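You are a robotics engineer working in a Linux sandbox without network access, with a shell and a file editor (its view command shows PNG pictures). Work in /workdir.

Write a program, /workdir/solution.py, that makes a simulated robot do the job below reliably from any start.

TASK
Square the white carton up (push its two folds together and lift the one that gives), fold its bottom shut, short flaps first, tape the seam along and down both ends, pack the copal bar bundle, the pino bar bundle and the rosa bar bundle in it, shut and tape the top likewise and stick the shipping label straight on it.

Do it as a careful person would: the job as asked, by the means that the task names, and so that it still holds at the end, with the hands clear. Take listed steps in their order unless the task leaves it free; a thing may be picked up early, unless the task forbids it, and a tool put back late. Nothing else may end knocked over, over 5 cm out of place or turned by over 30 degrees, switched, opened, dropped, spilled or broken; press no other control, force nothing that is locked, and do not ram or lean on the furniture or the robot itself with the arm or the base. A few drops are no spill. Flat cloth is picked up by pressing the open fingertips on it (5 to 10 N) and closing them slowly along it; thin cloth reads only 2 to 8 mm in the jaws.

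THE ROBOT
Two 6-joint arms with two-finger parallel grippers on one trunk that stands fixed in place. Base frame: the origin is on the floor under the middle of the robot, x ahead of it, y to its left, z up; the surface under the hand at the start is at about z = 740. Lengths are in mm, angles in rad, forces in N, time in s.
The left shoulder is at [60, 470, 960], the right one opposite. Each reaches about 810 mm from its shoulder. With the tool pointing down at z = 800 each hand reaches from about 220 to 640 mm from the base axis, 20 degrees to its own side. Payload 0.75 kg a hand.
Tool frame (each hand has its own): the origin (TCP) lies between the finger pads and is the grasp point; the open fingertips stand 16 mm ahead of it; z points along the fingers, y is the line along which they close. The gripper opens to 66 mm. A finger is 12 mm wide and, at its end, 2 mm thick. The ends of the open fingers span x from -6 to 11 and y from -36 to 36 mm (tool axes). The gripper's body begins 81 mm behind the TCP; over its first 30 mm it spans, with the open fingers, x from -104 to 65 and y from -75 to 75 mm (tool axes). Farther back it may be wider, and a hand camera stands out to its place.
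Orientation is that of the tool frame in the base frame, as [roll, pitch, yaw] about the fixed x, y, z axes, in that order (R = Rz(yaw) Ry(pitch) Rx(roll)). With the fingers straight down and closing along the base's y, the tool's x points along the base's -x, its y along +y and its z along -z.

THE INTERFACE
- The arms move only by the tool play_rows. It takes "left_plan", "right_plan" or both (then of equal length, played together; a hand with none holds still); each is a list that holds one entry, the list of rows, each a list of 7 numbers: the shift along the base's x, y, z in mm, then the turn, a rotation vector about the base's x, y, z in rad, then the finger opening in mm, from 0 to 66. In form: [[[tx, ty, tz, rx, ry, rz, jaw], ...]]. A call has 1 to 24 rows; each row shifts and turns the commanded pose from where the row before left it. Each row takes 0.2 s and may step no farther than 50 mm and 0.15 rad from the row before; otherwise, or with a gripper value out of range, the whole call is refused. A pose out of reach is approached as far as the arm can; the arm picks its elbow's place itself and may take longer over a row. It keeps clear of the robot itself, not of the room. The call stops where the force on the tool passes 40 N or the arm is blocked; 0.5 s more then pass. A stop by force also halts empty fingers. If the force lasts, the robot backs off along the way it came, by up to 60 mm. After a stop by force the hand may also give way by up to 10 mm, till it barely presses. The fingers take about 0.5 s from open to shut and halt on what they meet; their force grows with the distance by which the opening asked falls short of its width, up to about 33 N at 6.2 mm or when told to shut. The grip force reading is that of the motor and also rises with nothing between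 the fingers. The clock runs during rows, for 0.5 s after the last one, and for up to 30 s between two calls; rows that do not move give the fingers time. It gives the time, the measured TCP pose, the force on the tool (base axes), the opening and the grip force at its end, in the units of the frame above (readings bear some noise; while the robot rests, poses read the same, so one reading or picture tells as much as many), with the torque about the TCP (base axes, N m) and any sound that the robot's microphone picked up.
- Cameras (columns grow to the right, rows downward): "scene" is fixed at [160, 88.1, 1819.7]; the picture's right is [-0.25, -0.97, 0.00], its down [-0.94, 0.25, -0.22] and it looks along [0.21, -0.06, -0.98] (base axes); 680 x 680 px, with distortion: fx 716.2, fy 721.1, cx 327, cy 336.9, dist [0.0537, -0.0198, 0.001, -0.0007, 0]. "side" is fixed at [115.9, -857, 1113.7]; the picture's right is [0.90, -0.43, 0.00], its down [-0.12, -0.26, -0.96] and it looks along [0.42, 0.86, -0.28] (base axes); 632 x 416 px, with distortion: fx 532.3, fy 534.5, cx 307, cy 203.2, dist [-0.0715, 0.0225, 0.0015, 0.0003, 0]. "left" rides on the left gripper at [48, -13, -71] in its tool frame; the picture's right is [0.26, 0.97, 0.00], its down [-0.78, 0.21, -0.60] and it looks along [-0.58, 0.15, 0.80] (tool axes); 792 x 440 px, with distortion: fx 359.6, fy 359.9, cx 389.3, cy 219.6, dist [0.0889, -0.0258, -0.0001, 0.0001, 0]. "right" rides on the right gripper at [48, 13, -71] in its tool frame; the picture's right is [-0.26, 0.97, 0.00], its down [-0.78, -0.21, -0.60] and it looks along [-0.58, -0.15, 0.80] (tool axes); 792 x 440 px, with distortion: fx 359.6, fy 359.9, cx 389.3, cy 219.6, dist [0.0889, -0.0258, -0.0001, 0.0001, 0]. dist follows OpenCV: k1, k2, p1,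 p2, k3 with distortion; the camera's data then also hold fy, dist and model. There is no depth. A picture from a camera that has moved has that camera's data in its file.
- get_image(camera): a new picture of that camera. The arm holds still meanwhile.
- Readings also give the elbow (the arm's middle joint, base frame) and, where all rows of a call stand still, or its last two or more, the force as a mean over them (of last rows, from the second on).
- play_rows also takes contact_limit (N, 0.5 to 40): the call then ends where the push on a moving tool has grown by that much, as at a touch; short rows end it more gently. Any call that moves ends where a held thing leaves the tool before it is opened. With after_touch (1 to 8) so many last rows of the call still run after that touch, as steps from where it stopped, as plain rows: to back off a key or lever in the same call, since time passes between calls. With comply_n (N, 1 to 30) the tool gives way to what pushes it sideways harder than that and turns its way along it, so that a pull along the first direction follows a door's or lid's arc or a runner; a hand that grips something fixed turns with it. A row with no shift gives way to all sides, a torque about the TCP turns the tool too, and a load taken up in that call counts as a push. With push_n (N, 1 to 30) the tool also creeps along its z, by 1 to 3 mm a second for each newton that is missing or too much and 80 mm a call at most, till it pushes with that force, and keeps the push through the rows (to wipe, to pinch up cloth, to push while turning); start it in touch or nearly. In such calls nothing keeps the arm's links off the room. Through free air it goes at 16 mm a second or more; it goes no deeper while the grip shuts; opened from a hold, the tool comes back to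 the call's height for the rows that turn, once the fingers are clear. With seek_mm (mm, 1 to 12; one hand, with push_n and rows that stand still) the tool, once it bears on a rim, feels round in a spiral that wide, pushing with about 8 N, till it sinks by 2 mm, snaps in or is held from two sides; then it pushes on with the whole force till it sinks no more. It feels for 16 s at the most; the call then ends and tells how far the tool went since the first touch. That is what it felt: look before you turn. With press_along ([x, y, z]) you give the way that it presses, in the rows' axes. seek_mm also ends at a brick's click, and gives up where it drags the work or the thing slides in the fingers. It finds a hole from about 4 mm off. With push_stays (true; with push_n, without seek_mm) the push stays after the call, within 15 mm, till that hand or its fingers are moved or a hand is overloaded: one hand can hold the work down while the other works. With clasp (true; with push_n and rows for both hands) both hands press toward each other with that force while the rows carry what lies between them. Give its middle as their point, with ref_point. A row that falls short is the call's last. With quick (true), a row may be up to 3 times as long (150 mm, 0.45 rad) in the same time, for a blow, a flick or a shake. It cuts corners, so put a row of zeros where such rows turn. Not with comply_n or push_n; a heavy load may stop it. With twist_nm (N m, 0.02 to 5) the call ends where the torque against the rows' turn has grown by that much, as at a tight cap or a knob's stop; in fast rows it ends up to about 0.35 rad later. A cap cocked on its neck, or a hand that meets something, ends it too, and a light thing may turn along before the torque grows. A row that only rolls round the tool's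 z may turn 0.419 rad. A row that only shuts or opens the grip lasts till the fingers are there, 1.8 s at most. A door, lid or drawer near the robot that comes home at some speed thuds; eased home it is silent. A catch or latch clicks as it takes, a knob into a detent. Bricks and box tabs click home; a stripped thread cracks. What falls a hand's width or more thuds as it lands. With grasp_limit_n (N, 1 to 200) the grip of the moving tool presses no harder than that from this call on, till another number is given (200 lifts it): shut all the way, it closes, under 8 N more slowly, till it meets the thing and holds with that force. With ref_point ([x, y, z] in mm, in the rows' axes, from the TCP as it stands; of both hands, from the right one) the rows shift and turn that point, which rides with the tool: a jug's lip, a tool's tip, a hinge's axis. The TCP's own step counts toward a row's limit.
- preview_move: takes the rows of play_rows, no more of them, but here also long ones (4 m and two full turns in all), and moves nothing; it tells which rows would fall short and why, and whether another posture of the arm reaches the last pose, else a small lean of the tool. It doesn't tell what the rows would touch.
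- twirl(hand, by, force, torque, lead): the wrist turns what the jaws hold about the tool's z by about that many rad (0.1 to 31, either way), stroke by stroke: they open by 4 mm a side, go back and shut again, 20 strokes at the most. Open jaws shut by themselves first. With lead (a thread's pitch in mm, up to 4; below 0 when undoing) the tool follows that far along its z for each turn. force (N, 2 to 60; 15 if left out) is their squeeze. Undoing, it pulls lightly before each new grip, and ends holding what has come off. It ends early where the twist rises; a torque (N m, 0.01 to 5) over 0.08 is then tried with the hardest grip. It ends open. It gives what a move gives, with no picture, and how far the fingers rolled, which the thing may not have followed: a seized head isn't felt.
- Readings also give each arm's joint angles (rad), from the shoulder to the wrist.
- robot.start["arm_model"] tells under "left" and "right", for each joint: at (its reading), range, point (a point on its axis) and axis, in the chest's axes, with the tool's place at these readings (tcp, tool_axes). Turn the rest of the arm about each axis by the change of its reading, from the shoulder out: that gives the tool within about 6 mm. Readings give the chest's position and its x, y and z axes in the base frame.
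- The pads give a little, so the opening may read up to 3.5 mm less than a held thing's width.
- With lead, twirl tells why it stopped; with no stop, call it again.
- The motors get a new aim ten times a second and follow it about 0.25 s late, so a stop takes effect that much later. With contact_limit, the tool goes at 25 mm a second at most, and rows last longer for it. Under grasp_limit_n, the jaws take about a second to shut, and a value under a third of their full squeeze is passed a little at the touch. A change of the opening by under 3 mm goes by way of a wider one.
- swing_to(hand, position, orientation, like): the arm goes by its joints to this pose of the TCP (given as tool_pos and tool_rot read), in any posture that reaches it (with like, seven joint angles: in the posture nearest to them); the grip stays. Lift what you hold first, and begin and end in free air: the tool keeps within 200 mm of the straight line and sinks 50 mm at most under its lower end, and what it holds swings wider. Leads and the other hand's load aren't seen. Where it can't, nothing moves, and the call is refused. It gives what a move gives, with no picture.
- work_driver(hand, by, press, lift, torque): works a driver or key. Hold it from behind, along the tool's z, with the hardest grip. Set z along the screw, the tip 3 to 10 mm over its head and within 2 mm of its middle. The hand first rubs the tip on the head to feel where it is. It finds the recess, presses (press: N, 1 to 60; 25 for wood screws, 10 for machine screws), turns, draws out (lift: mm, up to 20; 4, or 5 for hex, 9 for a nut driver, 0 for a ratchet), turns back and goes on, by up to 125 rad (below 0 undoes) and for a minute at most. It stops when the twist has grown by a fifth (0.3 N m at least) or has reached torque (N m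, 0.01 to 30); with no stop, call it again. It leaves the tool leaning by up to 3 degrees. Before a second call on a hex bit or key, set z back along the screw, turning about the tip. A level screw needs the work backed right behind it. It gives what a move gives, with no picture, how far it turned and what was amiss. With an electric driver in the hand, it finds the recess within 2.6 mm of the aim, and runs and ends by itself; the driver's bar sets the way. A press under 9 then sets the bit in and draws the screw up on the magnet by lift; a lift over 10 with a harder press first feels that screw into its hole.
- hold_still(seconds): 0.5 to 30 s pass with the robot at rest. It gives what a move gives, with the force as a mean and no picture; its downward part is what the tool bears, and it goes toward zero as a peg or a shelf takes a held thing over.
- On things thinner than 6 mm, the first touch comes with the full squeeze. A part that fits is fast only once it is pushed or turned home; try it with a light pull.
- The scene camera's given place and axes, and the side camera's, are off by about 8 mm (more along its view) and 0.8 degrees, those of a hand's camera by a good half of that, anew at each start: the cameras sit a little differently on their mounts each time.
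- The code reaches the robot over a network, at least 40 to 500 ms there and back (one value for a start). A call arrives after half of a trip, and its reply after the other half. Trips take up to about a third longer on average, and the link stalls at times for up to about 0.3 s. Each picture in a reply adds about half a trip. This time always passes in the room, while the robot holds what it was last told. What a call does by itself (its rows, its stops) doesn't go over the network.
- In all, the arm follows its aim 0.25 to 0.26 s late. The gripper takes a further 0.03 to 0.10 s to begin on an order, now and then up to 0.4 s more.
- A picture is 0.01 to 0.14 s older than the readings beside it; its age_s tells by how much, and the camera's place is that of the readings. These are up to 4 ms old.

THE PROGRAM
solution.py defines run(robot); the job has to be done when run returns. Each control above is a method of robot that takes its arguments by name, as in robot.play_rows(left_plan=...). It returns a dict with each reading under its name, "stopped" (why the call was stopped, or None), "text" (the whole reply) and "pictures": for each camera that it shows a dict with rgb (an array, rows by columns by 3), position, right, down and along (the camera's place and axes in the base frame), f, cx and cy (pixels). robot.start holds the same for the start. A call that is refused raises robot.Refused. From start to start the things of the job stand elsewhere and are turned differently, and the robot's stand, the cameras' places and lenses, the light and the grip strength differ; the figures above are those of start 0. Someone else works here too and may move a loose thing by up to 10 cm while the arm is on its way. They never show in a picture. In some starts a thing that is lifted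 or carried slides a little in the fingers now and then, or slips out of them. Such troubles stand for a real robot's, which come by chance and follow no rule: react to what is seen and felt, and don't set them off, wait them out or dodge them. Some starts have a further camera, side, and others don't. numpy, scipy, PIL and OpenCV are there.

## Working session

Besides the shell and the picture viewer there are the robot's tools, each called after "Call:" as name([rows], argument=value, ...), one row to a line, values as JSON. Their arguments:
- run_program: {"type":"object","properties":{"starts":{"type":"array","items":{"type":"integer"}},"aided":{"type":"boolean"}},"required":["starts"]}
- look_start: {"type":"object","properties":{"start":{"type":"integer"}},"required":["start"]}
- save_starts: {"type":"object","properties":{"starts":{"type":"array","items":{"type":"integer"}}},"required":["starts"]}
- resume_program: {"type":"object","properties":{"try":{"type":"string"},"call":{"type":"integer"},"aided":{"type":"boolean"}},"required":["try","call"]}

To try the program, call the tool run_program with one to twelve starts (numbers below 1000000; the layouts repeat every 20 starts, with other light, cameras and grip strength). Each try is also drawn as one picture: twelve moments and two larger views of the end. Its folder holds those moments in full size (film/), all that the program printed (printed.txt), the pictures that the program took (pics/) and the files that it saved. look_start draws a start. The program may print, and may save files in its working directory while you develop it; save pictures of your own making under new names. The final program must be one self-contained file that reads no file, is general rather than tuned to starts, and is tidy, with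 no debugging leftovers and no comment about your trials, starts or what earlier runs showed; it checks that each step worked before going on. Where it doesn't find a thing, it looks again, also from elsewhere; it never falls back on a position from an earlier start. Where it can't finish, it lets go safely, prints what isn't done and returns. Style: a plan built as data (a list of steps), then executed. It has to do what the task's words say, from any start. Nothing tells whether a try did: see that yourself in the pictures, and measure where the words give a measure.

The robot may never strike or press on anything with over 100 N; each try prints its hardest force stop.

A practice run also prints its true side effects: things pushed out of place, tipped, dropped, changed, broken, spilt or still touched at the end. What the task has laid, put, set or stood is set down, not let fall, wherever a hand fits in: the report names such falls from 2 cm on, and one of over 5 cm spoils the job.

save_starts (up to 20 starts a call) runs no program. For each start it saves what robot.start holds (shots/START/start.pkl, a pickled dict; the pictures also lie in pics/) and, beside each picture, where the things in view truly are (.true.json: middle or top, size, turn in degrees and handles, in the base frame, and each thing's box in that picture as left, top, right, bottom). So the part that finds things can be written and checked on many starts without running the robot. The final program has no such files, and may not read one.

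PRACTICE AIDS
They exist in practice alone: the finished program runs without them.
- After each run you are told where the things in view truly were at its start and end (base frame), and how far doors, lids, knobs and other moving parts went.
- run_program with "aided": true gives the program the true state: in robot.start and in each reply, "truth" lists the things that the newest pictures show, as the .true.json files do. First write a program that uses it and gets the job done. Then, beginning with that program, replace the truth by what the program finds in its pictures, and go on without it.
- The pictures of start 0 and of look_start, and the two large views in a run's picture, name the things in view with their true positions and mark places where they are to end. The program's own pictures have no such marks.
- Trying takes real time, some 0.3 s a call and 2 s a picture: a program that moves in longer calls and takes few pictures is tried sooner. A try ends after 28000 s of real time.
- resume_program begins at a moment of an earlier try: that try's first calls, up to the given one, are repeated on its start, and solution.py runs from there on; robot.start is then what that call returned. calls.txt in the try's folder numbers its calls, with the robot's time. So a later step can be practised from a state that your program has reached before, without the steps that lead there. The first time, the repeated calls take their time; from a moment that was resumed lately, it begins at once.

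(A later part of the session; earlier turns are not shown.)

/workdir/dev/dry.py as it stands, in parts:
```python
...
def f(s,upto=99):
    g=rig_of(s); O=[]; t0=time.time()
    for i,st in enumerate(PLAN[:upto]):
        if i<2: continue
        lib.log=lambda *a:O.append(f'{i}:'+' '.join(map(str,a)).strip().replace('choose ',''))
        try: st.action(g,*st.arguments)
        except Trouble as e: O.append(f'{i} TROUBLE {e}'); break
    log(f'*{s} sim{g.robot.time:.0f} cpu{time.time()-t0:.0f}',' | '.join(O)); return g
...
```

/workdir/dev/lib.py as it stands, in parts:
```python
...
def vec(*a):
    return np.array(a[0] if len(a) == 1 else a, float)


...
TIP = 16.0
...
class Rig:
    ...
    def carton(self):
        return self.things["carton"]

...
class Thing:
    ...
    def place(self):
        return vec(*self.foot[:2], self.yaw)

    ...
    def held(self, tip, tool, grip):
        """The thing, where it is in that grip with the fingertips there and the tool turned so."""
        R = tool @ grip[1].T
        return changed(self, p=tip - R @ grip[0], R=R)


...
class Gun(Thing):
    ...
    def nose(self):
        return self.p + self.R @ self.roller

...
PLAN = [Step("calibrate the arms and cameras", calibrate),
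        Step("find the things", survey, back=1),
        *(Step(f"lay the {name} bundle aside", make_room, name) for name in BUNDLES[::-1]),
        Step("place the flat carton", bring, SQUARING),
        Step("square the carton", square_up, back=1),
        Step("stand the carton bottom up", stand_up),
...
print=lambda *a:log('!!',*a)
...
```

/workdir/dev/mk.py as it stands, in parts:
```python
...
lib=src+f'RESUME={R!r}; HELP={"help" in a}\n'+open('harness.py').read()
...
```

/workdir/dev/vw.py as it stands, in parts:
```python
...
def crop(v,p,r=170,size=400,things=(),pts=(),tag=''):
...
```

```bash
cd /workdir/dev; cat dry.py; sed -n '/^class Gun/,/^class /p' src/40_things.py
```

```text
# dry.py [layouts]: kinematic dry run of the whole plan
import lib; from lib import *
import sys
class Fake:
    class Refused(Exception): pass
    def __init__(s,g): s.g=g; s.start={}; s.t=0
    def out(s,t):
        s.t+=t; r=dict(time=s.t,stopped=None)
        for a in s.g.arms:
            p,R=a.fk(a.ik(*a.goal)-a.offsets); fs=[f.name for f in traceback.extract_stack()]; w=33 if 'move_bundle' in fs else 21 if a.side<0 and ('take_gun' in fs or a.carried[0]) else 0
            r.update({a.name+'_tool_pos':p-s.g.origin,a.name+'_tool_rot':Rotation.from_matrix(R).as_euler('xyz'),a.name+'_gripper_width':max(a.jaw,w),a.name+'_wrist_force':[0,0,0],'heard':'rip'})
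        return r
    def play_rows(s,**k): return s.out(len((k.get('left_plan') or k['right_plan'])[0])*.2+.8)
    def swing_to(s,**k): return s.out(3)
    def hold_still(s,seconds): return s.out(seconds+.3)
DevRig.look=lambda s,c:None; DevRig.true=lambda *a:None
def _loc(g,name,views=None,free=None):
    if not views: overview(g,g.things[name].p,0,free)
lib.band_offset=lambda *a:0; lib.shows_tape=lambda *a:not {'turn_over','stick_label'}&{f.name for f in traceback.extract_stack()}; lib.locate=_loc; lib.grip_on=lambda g,a,n,grip,*r:grip; lib.evidence=lambda v,p,*a:np.ones(p.shape[:-1])
def rig_of(s):
    g=loads(f'/workdir/dev/surveys/{s}.pkl')[0]; g.robot=Spy(Fake(g)); return g
def f(s,upto=99):
    g=rig_of(s); O=[]; t0=time.time()
    for i,st in enumerate(PLAN[:upto]):
        if i<2: continue
        lib.log=lambda *a:O.append(f'{i}:'+' '.join(map(str,a)).strip().replace('choose ',''))
        try: st.action(g,*st.arguments)
        except Trouble as e: O.append(f'{i} TROUBLE {e}'); break
    log(f'*{s} sim{g.robot.time:.0f} cpu{time.time()-t0:.0f}',' | '.join(O)); return g
if __name__=='__main__':
    from multiprocessing import Pool
    def h(s): f(s,int(os.environ.get('UPTO',99)))
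    Pool(2).map(h,[int(a) for a in sys.argv[1:]] or range(20,40),1)
class Gun(Thing):
    """The tape gun. Its x runs along the handle to the head, its z along the roll's axle."""

    height = 27
    home = None                                  # its place at first
    hold = vec(44, 0, -16), leaning(X, 51, Z)    # the grip in which it hangs
    firmness = 1.0                               # how hard it is pressed on, against the usual
    pries = False                                # whether pressing it on pries the jaws open
    side = 1                                     # -1 if it has fallen on the wrong side, 0 if on edge
    roller = vec(235, -34, 0)
    parts = (Block((5, 0, 0), (63, 10.5, 16), "red"), Drum((130, 26.5, 0), (53, 53, 26), "tape"),
             Drum((130, 26.5, 28), (37, 37, 2), "red"), Drum(roller, (12, 12, 27), "black slate tape"),
             Block((200, 6.5, 0), (52, 0.3, 24), "tape", level(-62.7)),
             Block((112, 9, -27), (57, 30, 0.7), STEEL))

    @property
    def marks(self):
        if not self.side:
            return Block((-3, 0, 41), (50, 13, 0), "red"), Block((132, 0, 98), (25, 20, 0), "tape")
        if self.side < 0:
            return (Block((-3, 0, 38), (50, 9, 0), "red"), Block((115, -9, 55), (40, 18, 0), STEEL),
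                    Block((130, -64, 53), (25, 8, 0), "red tape"))
        return (Block((5, 0, 40), (58, 9, 0), "red"), Drum((130, 26.5, 53), (33, 33, 0), "red"),
                Drum((130, 26.5, 53), (50, 50, 0), "red tape"))

    @property
    def nose(self):
        return self.p + self.R @ self.roller

    @property
    def hangs(self):
        return norm(self.R - self.placed(*self.place).R).max() > 0.4

    @property
    def homed(self):
        return changed(self, side=1).placed(*self.home)

    @property
    def astray(self):
        return norm(self.points(1000) - self.homed.points(1000)).mean() > 30

    def guises(self):
        return [changed(self, side=side) for side in (1, -1, 0)]

    def placed(self, x, y, yaw):
        gun = super().placed(x, y, yaw)
        up, pitch, roll = {1: (0, 0, 0), -1: (-5, -4, 180), 0: (4, -21, -90)}[self.side]
        return changed(gun, p=gun.p + Z * up, R=gun.R @ turn(Y, pitch) @ turn(X, roll))


CARD = 3.6
LENGTH, WIDTH, FLAP = 210.0, 130.0, 65.0                  # inner sizes
END, SIDE = LENGTH / 2 + CARD / 2, WIDTH / 2 + CARD / 2   # from the middle to the middle of a wall
LONG_CREASE, SHORT_CREASE = 48.0, 44.0                    # from the middle to the flaps' creases
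BOTTOM, TOP = 0, 1
LONG, SHORT = slice(0, 4, 2), slice(1, 4, 2)


@functools.lru_cache(64)
def carton_parts(opened, folds):
    """The four walls, the four bottom flaps and the four top flaps."""
    reach = WIDTH * vec(cos(opened), 0, sin(opened))
    left, right = vec(-LENGTH, 0, -WIDTH) / 2, vec(LENGTH, 0, -WIDTH) / 2
    corners = left, right, right + reach, left + reach, left
    walls, flaps = [], ([], [])
    for i, (a, b) in enumerate(zip(corners, corners[1:])):
        half, along = norm(b - a) / 2, unit(b - a)
        inward, crease = vec(-along[2], 0, along[0]), (LONG_CREASE, SHORT_CREASE)[i % 2]
        middle = (a + b - inward * CARD) / 2
        walls.append(Block(middle, (half, crease, CARD / 2), PALE, vec(along, Y, inward).T))
        for end, out in enumerate((-Y, Y)):
            c, s = cos(folds[4 * end + i]), sin(folds[4 * end + i])
            axes = vec(along, out * c + inward * s, inward * c - out * s)
            flaps[end].append(Block(middle + out * crease + axes[1] * FLAP / 2,
                                    (half - 3, FLAP / 2, CARD / 2), PALE, axes.T))
    return *walls, *flaps[BOTTOM], *flaps[TOP]


class Carton(Thing):
02:50 WHOLE PROGRAM written in dev/src (50_start,55_bundles,60_carton,65_flaps,70_plan). mk.py [final|dev] [help] [tries=N] [stop=I] [RUN_start:step]; sv.py -> surveys/NN.pkl; dry.py [layouts] kinematic dry run (export OMP_NUM_THREADS=1).
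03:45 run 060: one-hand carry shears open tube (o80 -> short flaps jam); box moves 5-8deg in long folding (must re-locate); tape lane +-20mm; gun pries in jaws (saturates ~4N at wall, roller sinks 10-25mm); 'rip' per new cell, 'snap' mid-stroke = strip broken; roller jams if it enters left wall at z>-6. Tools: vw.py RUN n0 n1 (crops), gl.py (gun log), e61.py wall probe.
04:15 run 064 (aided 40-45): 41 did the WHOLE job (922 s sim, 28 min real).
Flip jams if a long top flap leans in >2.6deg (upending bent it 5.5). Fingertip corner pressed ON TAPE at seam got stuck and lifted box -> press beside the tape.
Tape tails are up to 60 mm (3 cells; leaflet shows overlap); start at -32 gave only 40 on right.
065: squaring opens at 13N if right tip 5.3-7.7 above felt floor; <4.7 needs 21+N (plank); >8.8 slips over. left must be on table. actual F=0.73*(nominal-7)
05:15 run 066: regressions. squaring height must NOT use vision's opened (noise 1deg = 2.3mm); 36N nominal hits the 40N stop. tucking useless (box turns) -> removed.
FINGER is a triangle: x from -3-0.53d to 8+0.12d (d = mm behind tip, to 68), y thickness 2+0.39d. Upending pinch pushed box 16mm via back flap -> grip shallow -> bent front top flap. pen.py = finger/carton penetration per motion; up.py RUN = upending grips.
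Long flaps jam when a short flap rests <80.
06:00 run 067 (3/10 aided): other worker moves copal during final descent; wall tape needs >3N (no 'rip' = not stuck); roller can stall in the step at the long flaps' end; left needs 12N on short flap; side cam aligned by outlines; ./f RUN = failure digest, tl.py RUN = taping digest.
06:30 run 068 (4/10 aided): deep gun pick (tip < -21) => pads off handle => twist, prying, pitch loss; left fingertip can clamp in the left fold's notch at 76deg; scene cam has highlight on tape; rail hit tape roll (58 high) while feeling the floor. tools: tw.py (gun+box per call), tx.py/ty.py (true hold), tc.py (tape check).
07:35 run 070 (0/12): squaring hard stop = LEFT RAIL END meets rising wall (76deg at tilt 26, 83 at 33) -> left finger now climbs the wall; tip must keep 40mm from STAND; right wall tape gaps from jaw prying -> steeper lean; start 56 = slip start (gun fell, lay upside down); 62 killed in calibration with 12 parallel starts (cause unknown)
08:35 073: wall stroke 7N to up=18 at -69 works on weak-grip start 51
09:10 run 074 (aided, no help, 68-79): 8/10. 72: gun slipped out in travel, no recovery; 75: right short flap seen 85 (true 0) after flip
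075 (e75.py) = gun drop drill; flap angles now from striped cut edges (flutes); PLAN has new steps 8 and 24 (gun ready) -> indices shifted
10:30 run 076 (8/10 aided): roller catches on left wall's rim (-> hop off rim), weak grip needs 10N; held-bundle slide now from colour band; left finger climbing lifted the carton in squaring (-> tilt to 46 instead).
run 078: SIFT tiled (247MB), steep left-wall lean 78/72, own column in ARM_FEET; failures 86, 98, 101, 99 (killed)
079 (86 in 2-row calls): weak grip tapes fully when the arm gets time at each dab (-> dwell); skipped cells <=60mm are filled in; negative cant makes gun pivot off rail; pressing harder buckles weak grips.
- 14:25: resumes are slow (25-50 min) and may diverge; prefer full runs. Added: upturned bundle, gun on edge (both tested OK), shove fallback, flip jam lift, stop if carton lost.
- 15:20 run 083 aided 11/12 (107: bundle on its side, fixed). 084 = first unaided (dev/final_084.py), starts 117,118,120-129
```

```bash
cd /workdir; ls runs/084_start128/film; python3 -c "
from PIL import Image
fs=['runs/084_start128/pics/%s.png'%n for n in ('224_scene','241_scene','225_side','242_side')]
ims=[Image.open(f).convert('RGB') for f in fs]
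W=Image.new('RGB',(1400,1120))
W.paste(ims[0],(0,0));W.paste(ims[1],(700,0));W.paste(ims[2],(0,690));W.paste(ims[3],(700,690));W.save('v/a.jpg',quality=85)"
```

```text
00_0s.png
01_48s.png
02_108s.png
03_140s.png
04_207s.png
05_290s.png
06_400s.png
07_470s.png
08_518s.png
09_576s.png
10_655s.png
11_717s.png
```

View /workdir/v/a.jpg

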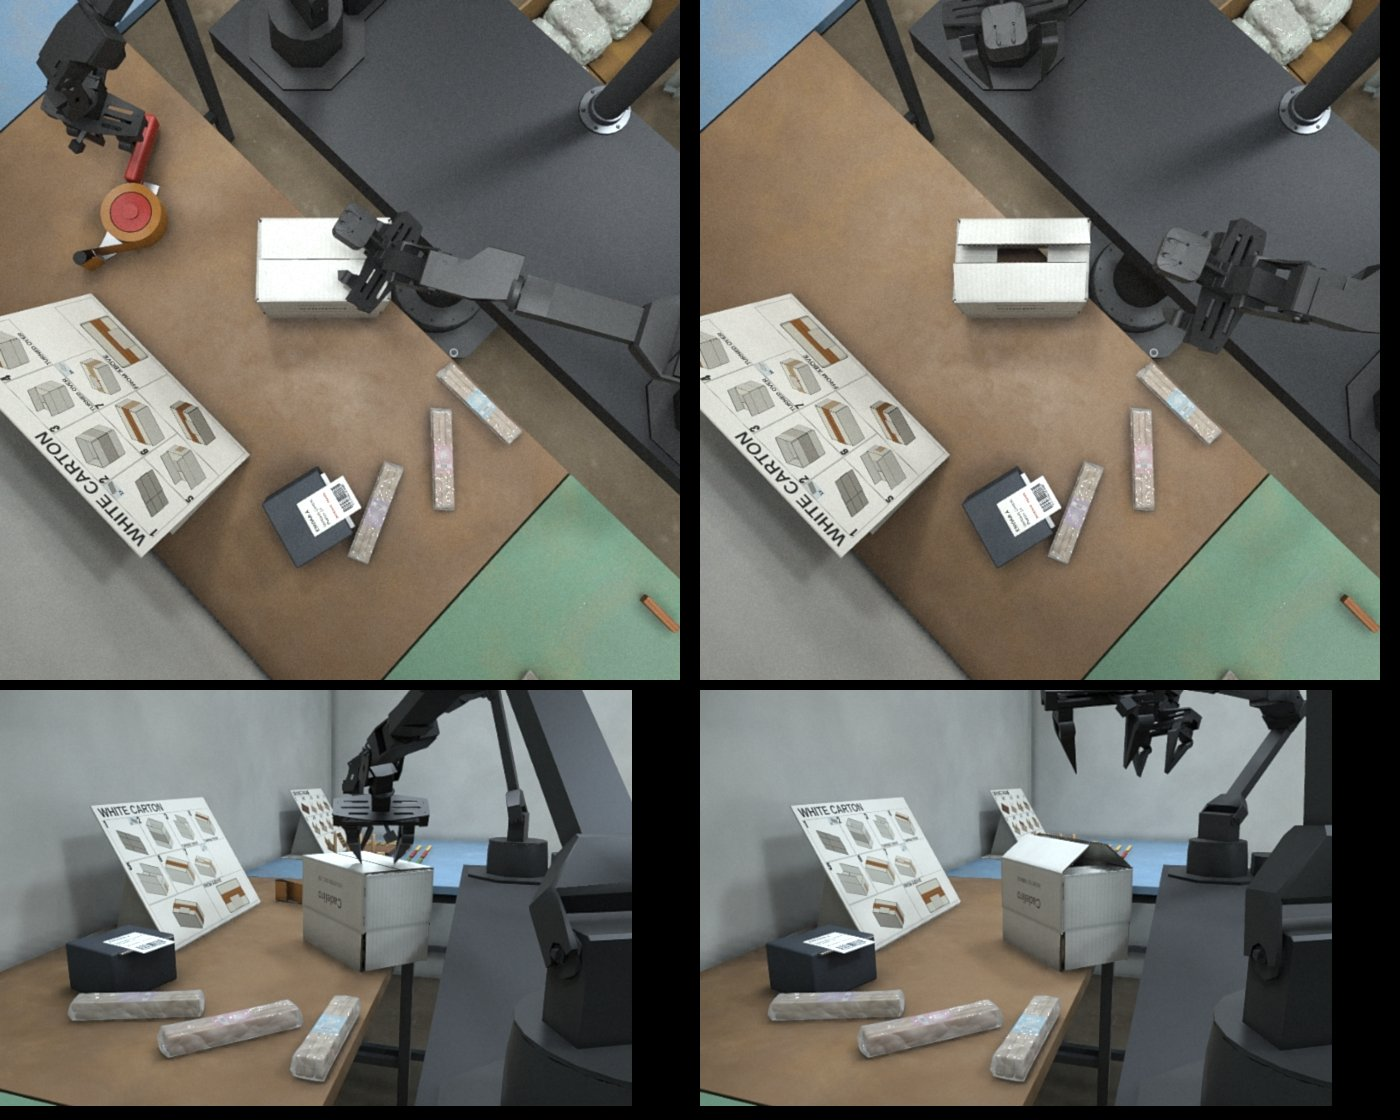

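```bash
cd /workdir/dev; export OMP_NUM_THREADS=1; ./mk.py; cat > gr.py <<'E'
from dry import *
def route(s,verbose=False):
    g=f(s,12); rec=[]
    orig=type(g).play
    def play(self,paths,**o):
        if self.right in paths and self.right.carried[0]:
            rec.append([(p,R) for p,R,*_ in paths[self.right]])
        return orig(self,paths,**o)
    type(g).play=play
    lib.log=lambda *a:None
    for i in (12,13,14): PLAN[i].action(g,*PLAN[i].arguments)
    type(g).play=orig
    gun=g.things['gun']; print('layout',s,'front',g.bench_front,'gun',gun.place.round(),'carton',g.carton.place.round())
    for k,path in enumerate(rec):
        G=[gun.held(p+TIP*R[:,2],R,gun.hold) for p,R in path]
        com=vec([x.p+x.R@vec(105,15,0) for x in G]); nose=vec([x.nose for x in G])
        print(' ',k,len(path),'min com x over front',(com[:,0].min()-g.bench_front).round(),'nose',(nose[:,0].min()-g.bench_front).round(),'nose z',(nose[:,2]-740).min().round(),(nose[:,2]-740).max().round())
        if verbose and k in verbose:
            for x,c,n in zip(G,com,nose): print('     ',c.round(),n.round(),x.R[:,0].round(2),x.R[:,2].round(2))
if __name__=='__main__':
    route(28,(2,3))
E
python3 gr.py
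```

```text
23 16:31
*28 sim220 cpu7 3:lay [500 185 25] m13 0s | 4:lay [300 215 -90] m12 1s | 5:work [395 -100 -84] m13 0s | 7:work [337 -150 -40] m13 2s | 9:work [337 -150 -40] m13 3s
```

```bash
cd /workdir/dev; export OMP_NUM_THREADS=1; grep -n "print" *.py | grep -v "^old" | grep -n "def print\|print *=" ; sed -i 's/print(/P_(/g' gr.py; sed -i '1a import builtins; P_=builtins.print' gr.py; python3 gr.py
```

```text
11:harness.py:13:print=lambda *a:log('!!',*a)
18:lib.py:2387:print=lambda *a:log('!!',*a)
30:t5.py:7:print=builtins.print
*28 sim220 cpu7 3:lay [500 185 25] m13 0s | 4:lay [300 215 -90] m12 1s | 5:work [395 -100 -84] m13 0s | 7:work [337 -150 -40] m13 3s | 9:work [337 -150 -40] m13 3s
layout 28 front 276.0 gun [ 409. -554.   30.] carton [ 337. -150.  -40.]
  0 16 min com x over front 206.0 nose 302.0 nose z -110.0 76.0
  1 7 min com x over front 205.0 nose 300.0 nose z 76.0 143.0
  2 20 min com x over front 178.0 nose 144.0 nose z 150.0 204.0
      [ 481. -477.  988.] [ 579. -461.  890.] [ 0.5  0.4 -0.8] [0.6 0.5 0.7]
      [ 481. -458.  996.] [ 577. -425.  902.] [ 0.5  0.5 -0.7] [0.5 0.6 0.7]
      [ 479. -441. 1002.] [ 571. -391.  911.] [ 0.4  0.6 -0.7] [0.3 0.7 0.7]
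      [ 476. -426. 1007.] [ 561. -361.  920.] [ 0.3  0.6 -0.7] [0.2 0.7 0.7]
      [ 472. -411. 1012.] [ 549. -333.  927.] [ 0.2  0.7 -0.7] [0.  0.7 0.7]
      [ 468. -398. 1016.] [ 534. -308.  933.] [ 0.1  0.7 -0.7] [-0.1  0.7  0.7]
      [ 464. -387. 1020.] [ 517. -288.  938.] [ 0.   0.7 -0.7] [-0.3  0.7  0.7]
      [ 461. -376. 1023.] [ 500. -271.  941.] [-0.   0.7 -0.7] [-0.4  0.7  0.6]
      [ 458. -367. 1026.] [ 483. -258.  943.] [-0.1  0.7 -0.8] [-0.6  0.6  0.6]
      [ 456. -358. 1029.] [ 467. -249.  944.] [-0.2  0.6 -0.8] [-0.7  0.5  0.5]
      [ 454. -350. 1031.] [ 452. -243.  944.] [-0.2  0.6 -0.8] [-0.8  0.4  0.5]
      [ 454. -343. 1034.] [ 440. -239.  942.] [-0.3  0.5 -0.8] [-0.9  0.2  0.4]
      [ 455. -335. 1036.] [ 430. -238.  940.] [-0.3  0.4 -0.9] [-0.9  0.1  0.4]
      [ 456. -328. 1039.] [ 423. -239.  937.] [-0.3  0.3 -0.9] [-0.9 -0.   0.3]
      [ 459. -320. 1042.] [ 420. -241.  935.] [-0.3  0.2 -0.9] [-1.  -0.2  0.2]
      [ 462. -312. 1046.] [ 420. -243.  932.] [-0.2  0.2 -1. ] [-0.9 -0.3  0.2]
      [ 467. -303. 1050.] [ 423. -246.  931.] [-0.2  0.1 -1. ] [-0.9 -0.4  0.1]
      [ 471. -293. 1055.] [ 430. -247.  930.] [-0.1  0.  -1. ] [-0.8 -0.6  0.1]
      [ 476. -282. 1058.] [ 440. -248.  929.] [-0. -0. -1.] [-0.7 -0.7  0. ]
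      [ 481. -271. 1067.] [ 452. -246.  933.] [ 0.1 -0.1 -1. ] [-0.6 -0.8  0. ]
  3 17 min com x over front 205.0 nose 165.0 nose z 117.0 193.0
      [ 481. -271. 1067.] [ 452. -246.  933.] [ 0.1 -0.1 -1. ] [-0.6 -0.8  0. ]
      [ 488. -277. 1058.] [ 451. -246.  928.] [ 0. -0. -1.] [-0.6 -0.8 -0. ]
      [ 495. -283. 1049.] [ 450. -245.  923.] [-0.1  0.1 -1. ] [-0.6 -0.8  0. ]
      [ 502. -289. 1039.] [ 450. -245.  918.] [-0.1  0.1 -1. ] [-0.6 -0.8  0. ]
      [ 509. -294. 1027.] [ 449. -244.  913.] [-0.2  0.1 -1. ] [-0.6 -0.8  0. ]
      [ 515. -300. 1016.] [ 448. -243.  908.] [-0.2  0.2 -0.9] [-0.6 -0.8  0. ]
      [ 521. -304. 1003.] [ 448. -243.  903.] [-0.3  0.2 -0.9] [-0.6 -0.8  0. ]
      [ 526. -309.  990.] [ 447. -242.  898.] [-0.4  0.3 -0.9] [-0.6 -0.8  0. ]
      [ 531. -313.  976.] [ 446. -242.  892.] [-0.4  0.3 -0.8] [-0.6 -0.8 -0. ]
      [ 535. -316.  962.] [ 445. -241.  887.] [-0.5  0.4 -0.8] [-0.6 -0.8  0. ]
      [ 539. -319.  947.] [ 445. -240.  882.] [-0.5  0.4 -0.8] [-0.6 -0.8 -0. ]
      [ 542. -322.  932.] [ 444. -240.  877.] [-0.6  0.5 -0.7] [-0.6 -0.8 -0. ]
      [ 544. -324.  916.] [ 443. -239.  872.] [-0.6  0.5 -0.6] [-0.6 -0.8 -0. ]
      [ 546. -325.  900.] [ 443. -239.  867.] [-0.6  0.5 -0.6] [-0.6 -0.8  0. ]
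      [ 547. -326.  884.] [ 442. -238.  862.] [-0.7  0.6 -0.5] [-0.6 -0.8 -0. ]
      [ 547. -326.  868.] [ 441. -237.  857.] [-0.7  0.6 -0.4] [-0.6 -0.8 -0. ]
      [ 547. -326.  868.] [ 441. -237.  857.] [-0.7  0.6 -0.4] [-0.6 -0.8 -0. ]
  4 18 min com x over front 255.0 nose 149.0 nose z 117.0 151.0
  5 26 min com x over front 194.0 nose 132.0 nose z 156.0 197.0
  6 7 min com x over front 157.0 nose 99.0 nose z 173.0 173.0
  7 72 min com x over front -129.0 nose -39.0 nose z 126.0 173.0
  8 23 min com x over front -117.0 nose -28.0 nose z 121.0 129.0
  9 9 min com x over front -48.0 nose -77.0 nose z 125.0 218.0
  10 20 min com x over front -28.0 nose -61.0 nose z 133.0 212.0
  11 23 min com x over front 198.0 nose 293.0 nose z -127.0 120.0
```

```bash
cd /workdir; for d in runs/084_start*; do echo "== $d $(tail -1 $d/calls.txt)"; cut -c1-130 $d/printed.txt; done; grep -l "left the tool" runs/0[6-8]*/printed.txt runs/0[6-8]*/out.txt 2>/dev/null | tr '\n' ' '; grep -h "left the tool" runs/0[6-8][0-9]*/out.txt | cut -c1-120
```

```text
== runs/084_start117 453 843.2 s play_rows
Could not lay the copal bundle aside: the copal bundle is not in the hand.
The carton is packed, taped and labelled.
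== runs/084_start118 529 1248.2 s play_rows
Could not lay the tape gun back after the bottom: a move was cut short (stopped in row 13 (right hand): the held thing left the to
The carton is packed, taped and labelled.
== runs/084_start120 362 688.7 s get_image
Could not pack the pino bundle: a move was cut short (stopped in row 8 (left hand): the held thing left the tool; the commanded po
Could not pack the pino bundle: the pino bundle is not in the hand.
Could not pack the pino bundle: there is no room to move a bundle.
Could not pack the pino bundle: there is no room to move a bundle.
Not done: pack the pino bundle; part the packed bundles; pack the rosa bundle; have the tape gun ready for the top; place the cart
== runs/084_start121 477 1007.1 s play_rows
Could not pack the pino bundle: the pino bundle has moved.
The carton is packed, taped and labelled.
== runs/084_start122 452 955.6 s play_rows
The carton is packed, taped and labelled.
== runs/084_start123 488 1151.0 s play_rows
The carton is packed, taped and labelled.
== runs/084_start124 603 1234.7 s play_rows
Could not lay the copal bundle aside: the copal bundle is not in the hand.
Could not pack the copal bundle: a move was cut short (stopped in row 9 (left hand): the held thing left the tool; the commanded p
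Could not pack the rosa bundle: a move was cut short (stopped in row 1 (left hand): the held thing left the tool; the commanded po
Could not take the tape gun for the top: a move was cut short (stopped in row 16 (right hand): the held thing left the tool; the c
The carton is packed, taped and labelled.
== runs/084_start125 717 1681.8 s play_rows
Could not lay the pino bundle aside: the pino bundle is not in the hand.
Could not check the tape on the bottom: the tape has gaps.
Could not check the tape on the bottom: the tape has gaps.
Could not tape the bottom: a move was cut short (stopped in row 11 (right hand): the held thing left the tool; the commanded pose 
The carton is packed, taped and labelled.
== runs/084_start126 454 1088.5 s play_rows
The carton is packed, taped and labelled.
== runs/084_start127 488 1071.0 s play_rows
The carton is packed, taped and labelled.
== runs/084_start128 317 716.9 s get_image
Could not tape the bottom: a move was cut short (stopped in row 16 (right hand): the held thing left the tool; the commanded pose 
Could not have the tape gun ready for the bottom: the gun is not to be seen.
Could not have the tape gun ready for the bottom: the gun is not to be seen.
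Could not have the tape gun ready for the bottom: the gun is not to be seen.
Could not have the tape gun ready for the bottom: the gun is not to be seen.
Not done: have the tape gun ready for the bottom; place the carton to shut its bottom; fold the short bottom flaps; fold the long 
== runs/084_start129 554 1096.4 s play_rows
Could not pack the pino bundle: the hand is caught in the carton.
The carton is packed, taped and labelled.
runs/084_start118/printed.txt runs/084_start120/printed.txt runs/084_start124/printed.txt runs/084_start125/printed.txt runs/084_start128/printed.txt runs/060_start41/out.txt runs/064_start41/out.txt runs/064_start43/out.txt runs/066_start56/out.txt runs/067_start49/out.txt runs/067_start56/out.txt runs/068_start56/out.txt runs/070_start56/out.txt runs/071_start50/out.txt runs/074_start72/out.txt runs/075_start43/out.txt runs/075_start75/out.txt runs/075_start76/out.txt runs/075_start77/out.txt runs/076_start75/out.txt runs/077_start86/out.txt runs/077_start89/out.txt runs/077_start94/out.txt runs/077_start95/out.txt runs/078_start96/out.txt runs/078_start98/out.txt runs/081_start86/out.txt runs/083_start114/out.txt runs/083_start86/out.txt !! Could not lay the copal bundle aside: a move was cut short (stopped in row 4 (left hand): the held thing left the too
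!! Could not lay the copal bundle aside: a move was cut short (stopped in row 8 (left hand): the held thing left the too
!! Could not lay the copal bundle aside: a move was cut short (stopped in row 4 (left hand): the held thing left the too
!! Could not fold the long bottom flaps: a move was cut short (stopped in row 4 (left hand): the held thing left the too
!! Could not fold the long bottom flaps: a move was cut short (stopped in row 5 (left hand): the held thing left the too
!! Could not take the tape gun for the bottom: a move was cut short (stopped in row 8 (right hand): the held thing left 
!! Could not take the tape gun for the top: a move was cut short (stopped in row 16 (right hand): the held thing left th
!! Could not take the tape gun for the top: a move was cut short (stopped in row 8 (right hand): the held thing left the
!! Could not tape the bottom: a move was cut short (stopped in row 21 (right hand): the held thing left the tool; the co
!! Could not pack the copal bundle: a move was cut short (stopped in row 9 (left hand): the held thing left the tool; th
!! Could not pack the copal bundle: a move was cut short (stopped in row 9 (left hand): the held thing left the tool; th
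!! Could not tape the bottom: a move was cut short (stopped in row 12 (right hand): the held thing left the tool; the co
!! Could not back0: a move was cut short (stopped in row 13 (right hand): the held thing left the tool; the commanded po
!! Could not drop3: a move was cut short (stopped in row 16 (right hand): the held thing left the tool; the commanded po
!! Could not drop1: a move was cut short (stopped in row 12 (right hand): the held thing left the tool; the commanded po
!! Could not drop0: a move was cut short (stopped in row 19 (right hand): the held thing left the tool; the commanded po
!! Could not lay the pino bundle aside: a move was cut short (stopped in row 4 (left hand): the held thing left the tool
!! Could not pack the pino bundle: a move was cut short (stopped in row 9 (left hand): the held thing left the tool; the
!! Could not lay the tape gun back after the top: a move was cut short (stopped in row 23 (right hand): the held thing l
!! Could not take the hands clear: a move was cut short (stopped in row 1 (right hand): the held thing left the tool; th
!! Could not take the tape gun for the bottom: a move was cut short (stopped in row 14 (right hand): the held thing left
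!! Could not lay the tape gun back after the bottom: a move was cut short (stopped in row 1 (right hand): the held thing
!! Could not tape the bottom: a move was cut short (stopped in row 12 (right hand): the held thing left the tool; the co
!! Could not tape the bottom: a move was cut short (stopped in row 12 (right hand): the held thing left the tool; the co
!! Could not take the tape gun for the bottom: a move was cut short (stopped in row 15 (right hand): the held thing left
!! Could not have the tape gun ready for the bottom: a move was cut short (stopped in row 24 (right hand): the held thin
!! Could not pack the rosa bundle: a move was cut short (stopped in row 8 (left hand): the held thing left the tool; the
!! Could not lay the pino bundle aside: a move was cut short (stopped in row 1 (left hand): the held thing left the tool
!! Could not take the tape gun for the bottom: a move was cut short (stopped in row 16 (right hand): the held thing left
!! Could not have the tape gun ready for the bottom: a move was cut short (stopped in row 6 (right hand): the held thing
!! Could not pack the copal bundle: a move was cut short (stopped in row 12 (left hand): the held thing left the tool; t
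!! Could not take the tape gun for the top: a move was cut short (stopped in row 10 (right hand): the held thing left th
!! Could not take the tape gun for the bottom: a move was cut short (stopped in row 9 (right hand): the held thing left 
!! Could not tape the bottom: a move was cut short (stopped in row 17 (right hand): the held thing left the tool; the co
```

View /workdir/runs/084_start120/film.png

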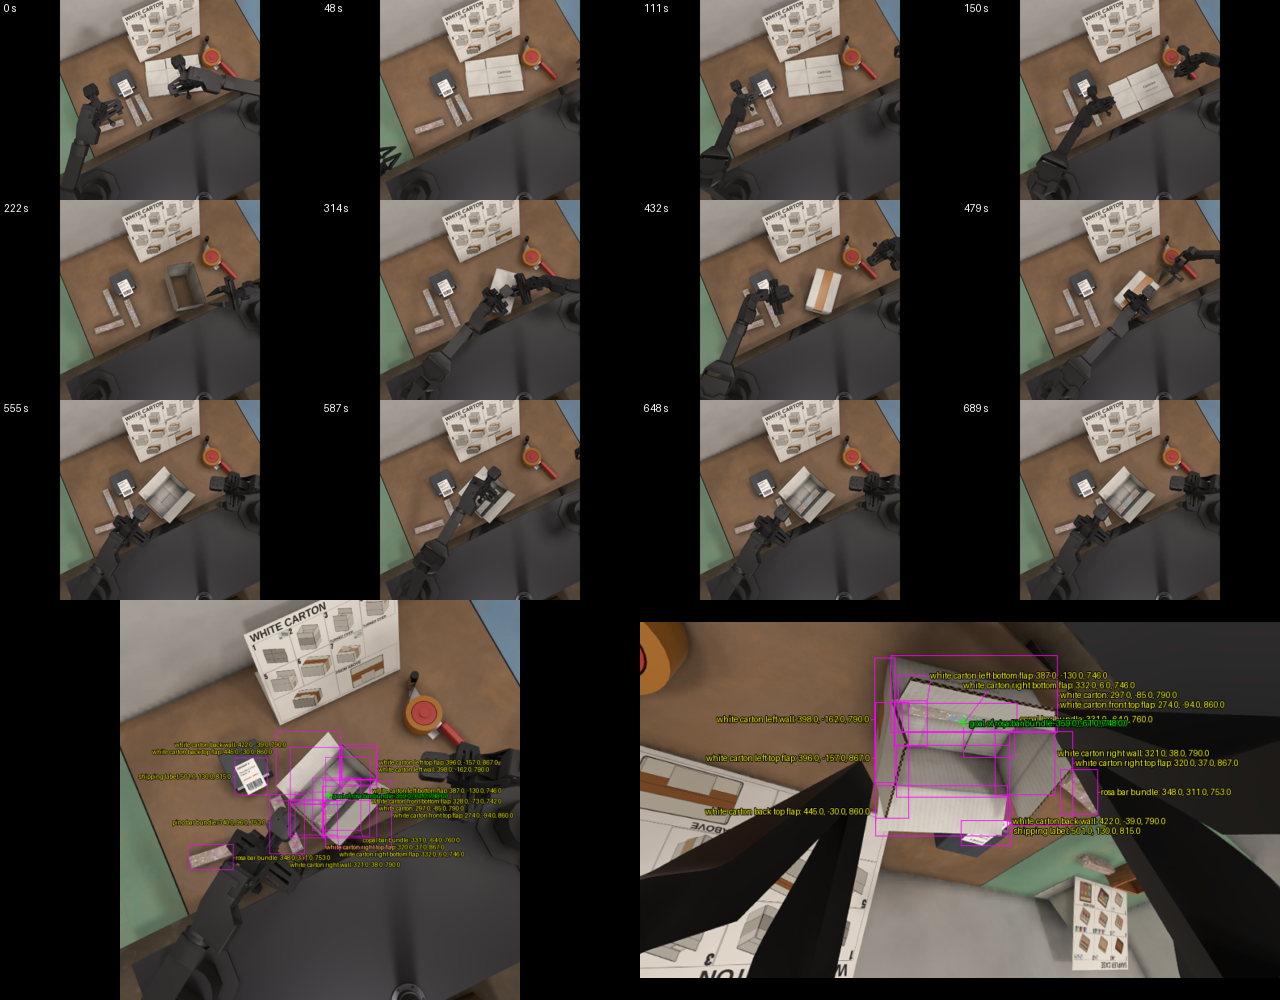

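```bash
cd /workdir; sed -n 310,362p runs/084_start120/calls.txt | tr '\n' ';'; echo; ls runs/084_start120/pics | grep png | tail -42| tr '\n' ' '; cat > dev/sh.py <<'E'
# sh.py RUN_start cols size names...
import sys; from PIL import Image, ImageDraw; import glob,os
r=sys.argv[1].replace('_','_start'); cols=int(sys.argv[2]); S=int(sys.argv[3]); ims=[]
for n in sys.argv[4:]:
    box=None
    if '@' in n: n,b=n.split('@'); box=tuple(map(int,b.split(',')))
    f=glob.glob(f'/workdir/runs/{r}/pics/{n}_*.png')[0]; im=Image.open(f).convert('RGB')
    if box: im=im.crop(box)
    k=S/max(im.size); im=im.resize((int(im.width*k),int(im.height*k)),Image.BICUBIC); ImageDraw.Draw(im).text((3,3),os.path.basename(f),fill=(255,255,0)); ims.append(im)
rows=[ims[i:i+cols] for i in range(0,len(ims),cols)]; H=[max(i.height for i in r) for r in rows]
W=Image.new('RGB',(cols*S,sum(H)))
for j,r in enumerate(rows):
    for i,im in enumerate(r): W.paste(im,(i*S,sum(H[:j])))
W.save('/workdir/v/a.jpg',quality=85)
E
```

```text
310 607.0 s play_rows;311 609.3 s play_rows;312 612.8 s play_rows;313 613.6 s swing_to;314 614.5 s swing_to;315 617.6 s play_rows;316 618.8 s hold_still;317 618.9 s get_image;318 619.2 s get_image;319 619.5 s get_image;320 619.8 s get_image;321 623.2 s play_rows;322 626.0 s play_rows;323 627.1 s hold_still;324 627.3 s get_image;325 627.6 s get_image;326 627.9 s get_image;327 629.6 s play_rows;328 633.1 s play_rows;329 637.0 s play_rows;330 639.2 s play_rows;331 643.1 s play_rows;332 646.3 s play_rows;333 647.4 s hold_still;334 647.6 s get_image;335 647.9 s get_image;336 648.2 s get_image;337 648.5 s get_image;338 651.9 s play_rows;339 654.6 s play_rows;340 655.8 s hold_still;341 655.9 s get_image;342 656.2 s get_image;343 656.5 s get_image;344 661.3 s play_rows;345 663.5 s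 play_rows;346 667.0 s play_rows;347 670.2 s play_rows;348 671.3 s hold_still;349 671.5 s get_image;350 671.8 s get_image;351 672.1 s get_image;352 672.4 s get_image;353 675.7 s play_rows;354 678.0 s play_rows;355 680.2 s play_rows;356 683.3 s play_rows;357 686.5 s play_rows;358 687.6 s hold_still;359 687.7 s get_image;360 688.1 s get_image;361 688.4 s get_image;362 688.7 s get_image;
303_left.png 304_right.png 308_scene.png 309_side.png 310_left.png 314_scene.png 315_side.png 316_left.png 320_scene.png 321_side.png 322_left.png 326_scene.png 327_side.png 328_left.png 331_scene.png 332_side.png 333_left.png 337_scene.png 338_side.png 339_left.png 348_scene.png 349_side.png 350_left.png 351_right.png 355_scene.png 356_side.png 357_left.png 365_scene.png 366_side.png 367_left.png 368_right.png 372_scene.png 373_side.png 374_left.png 380_scene.png 381_side.png 382_left.png 383_right.png 390_scene.png 391_side.png 392_left.png 393_right.png 
```

```bash
cd /workdir; B=100,200,450,550; python3 dev/sh.py 084_120 3 500 337@$B 348@$B 355@$B 365@$B 372@$B 390@$B 339 357 374
```

```text
(no output)
```

View /workdir/v/a.jpg

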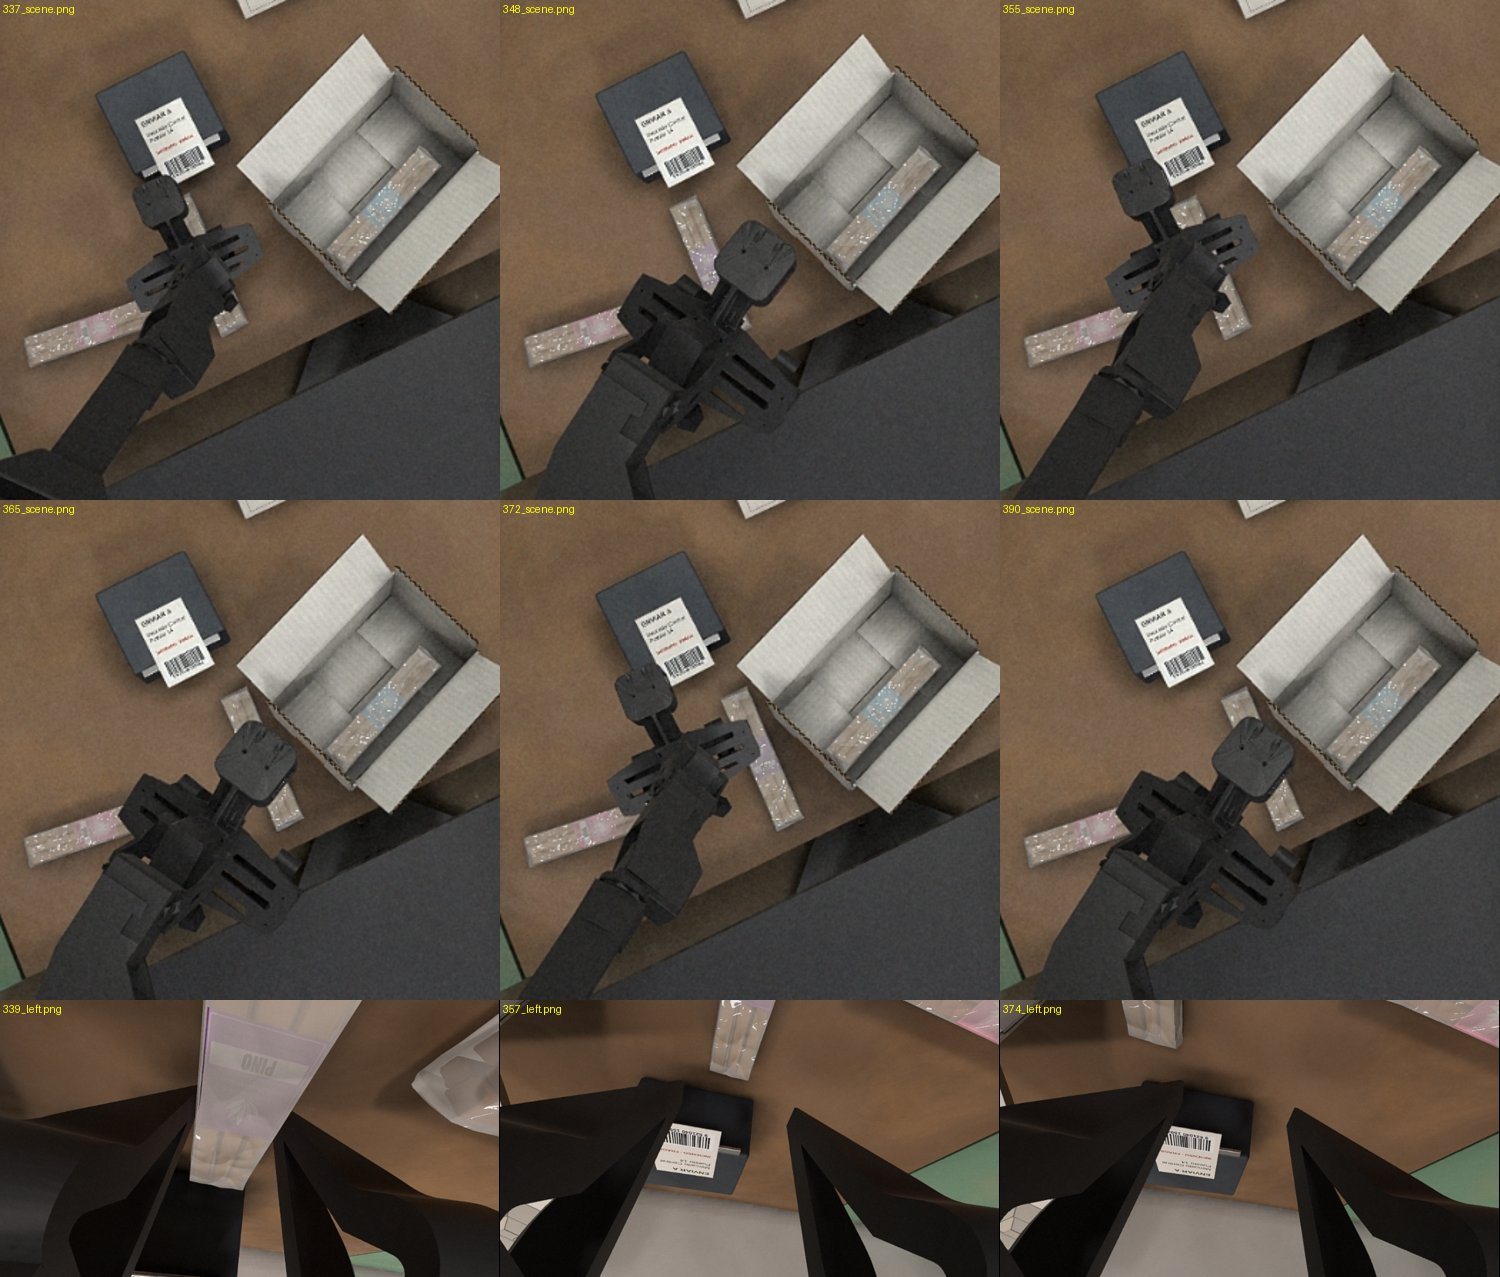

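```bash
cd /workdir; ls runs/084_start129/pics | grep png | awk -F_ '$1>300 && $1<480' | tr '\n' ' '; grep -n swing runs/084_start129/calls.txt | tr '\n' ';'
```

```text
301_right.png 306_scene.png 307_side.png 308_left.png 309_right.png 316_scene.png 317_side.png 320_scene.png 321_side.png 322_left.png 331_scene.png 332_side.png 333_left.png 334_right.png 343_scene.png 344_side.png 345_left.png 346_right.png 350_scene.png 351_side.png 352_left.png 356_scene.png 357_side.png 358_left.png 362_scene.png 363_side.png 364_left.png 368_scene.png 369_side.png 370_left.png 373_scene.png 374_side.png 375_left.png 379_scene.png 380_side.png 381_left.png 385_scene.png 386_side.png 387_left.png 395_scene.png 396_side.png 397_left.png 398_right.png 402_scene.png 403_side.png 404_left.png 408_scene.png 409_side.png 410_left.png 414_scene.png 415_side.png 416_left.png 420_scene.png 421_side.png 422_left.png 427_scene.png 428_side.png 429_left.png 432_scene.png 433_side.png 434_left.png 438_scene.png 439_side.png 440_left.png 444_scene.png 445_side.png 446_left.png 450_scene.png 451_side.png 452_left.png 455_scene.png 456_side.png 457_left.png 458_right.png 465_scene.png 466_side.png 467_left.png 468_right.png 472_scene.png 473_side.png 474_left.png 475_right.png 1:1 1.1 s swing_to;2:2 2.1 s swing_to;91:91 148.5 s swing_to;
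```

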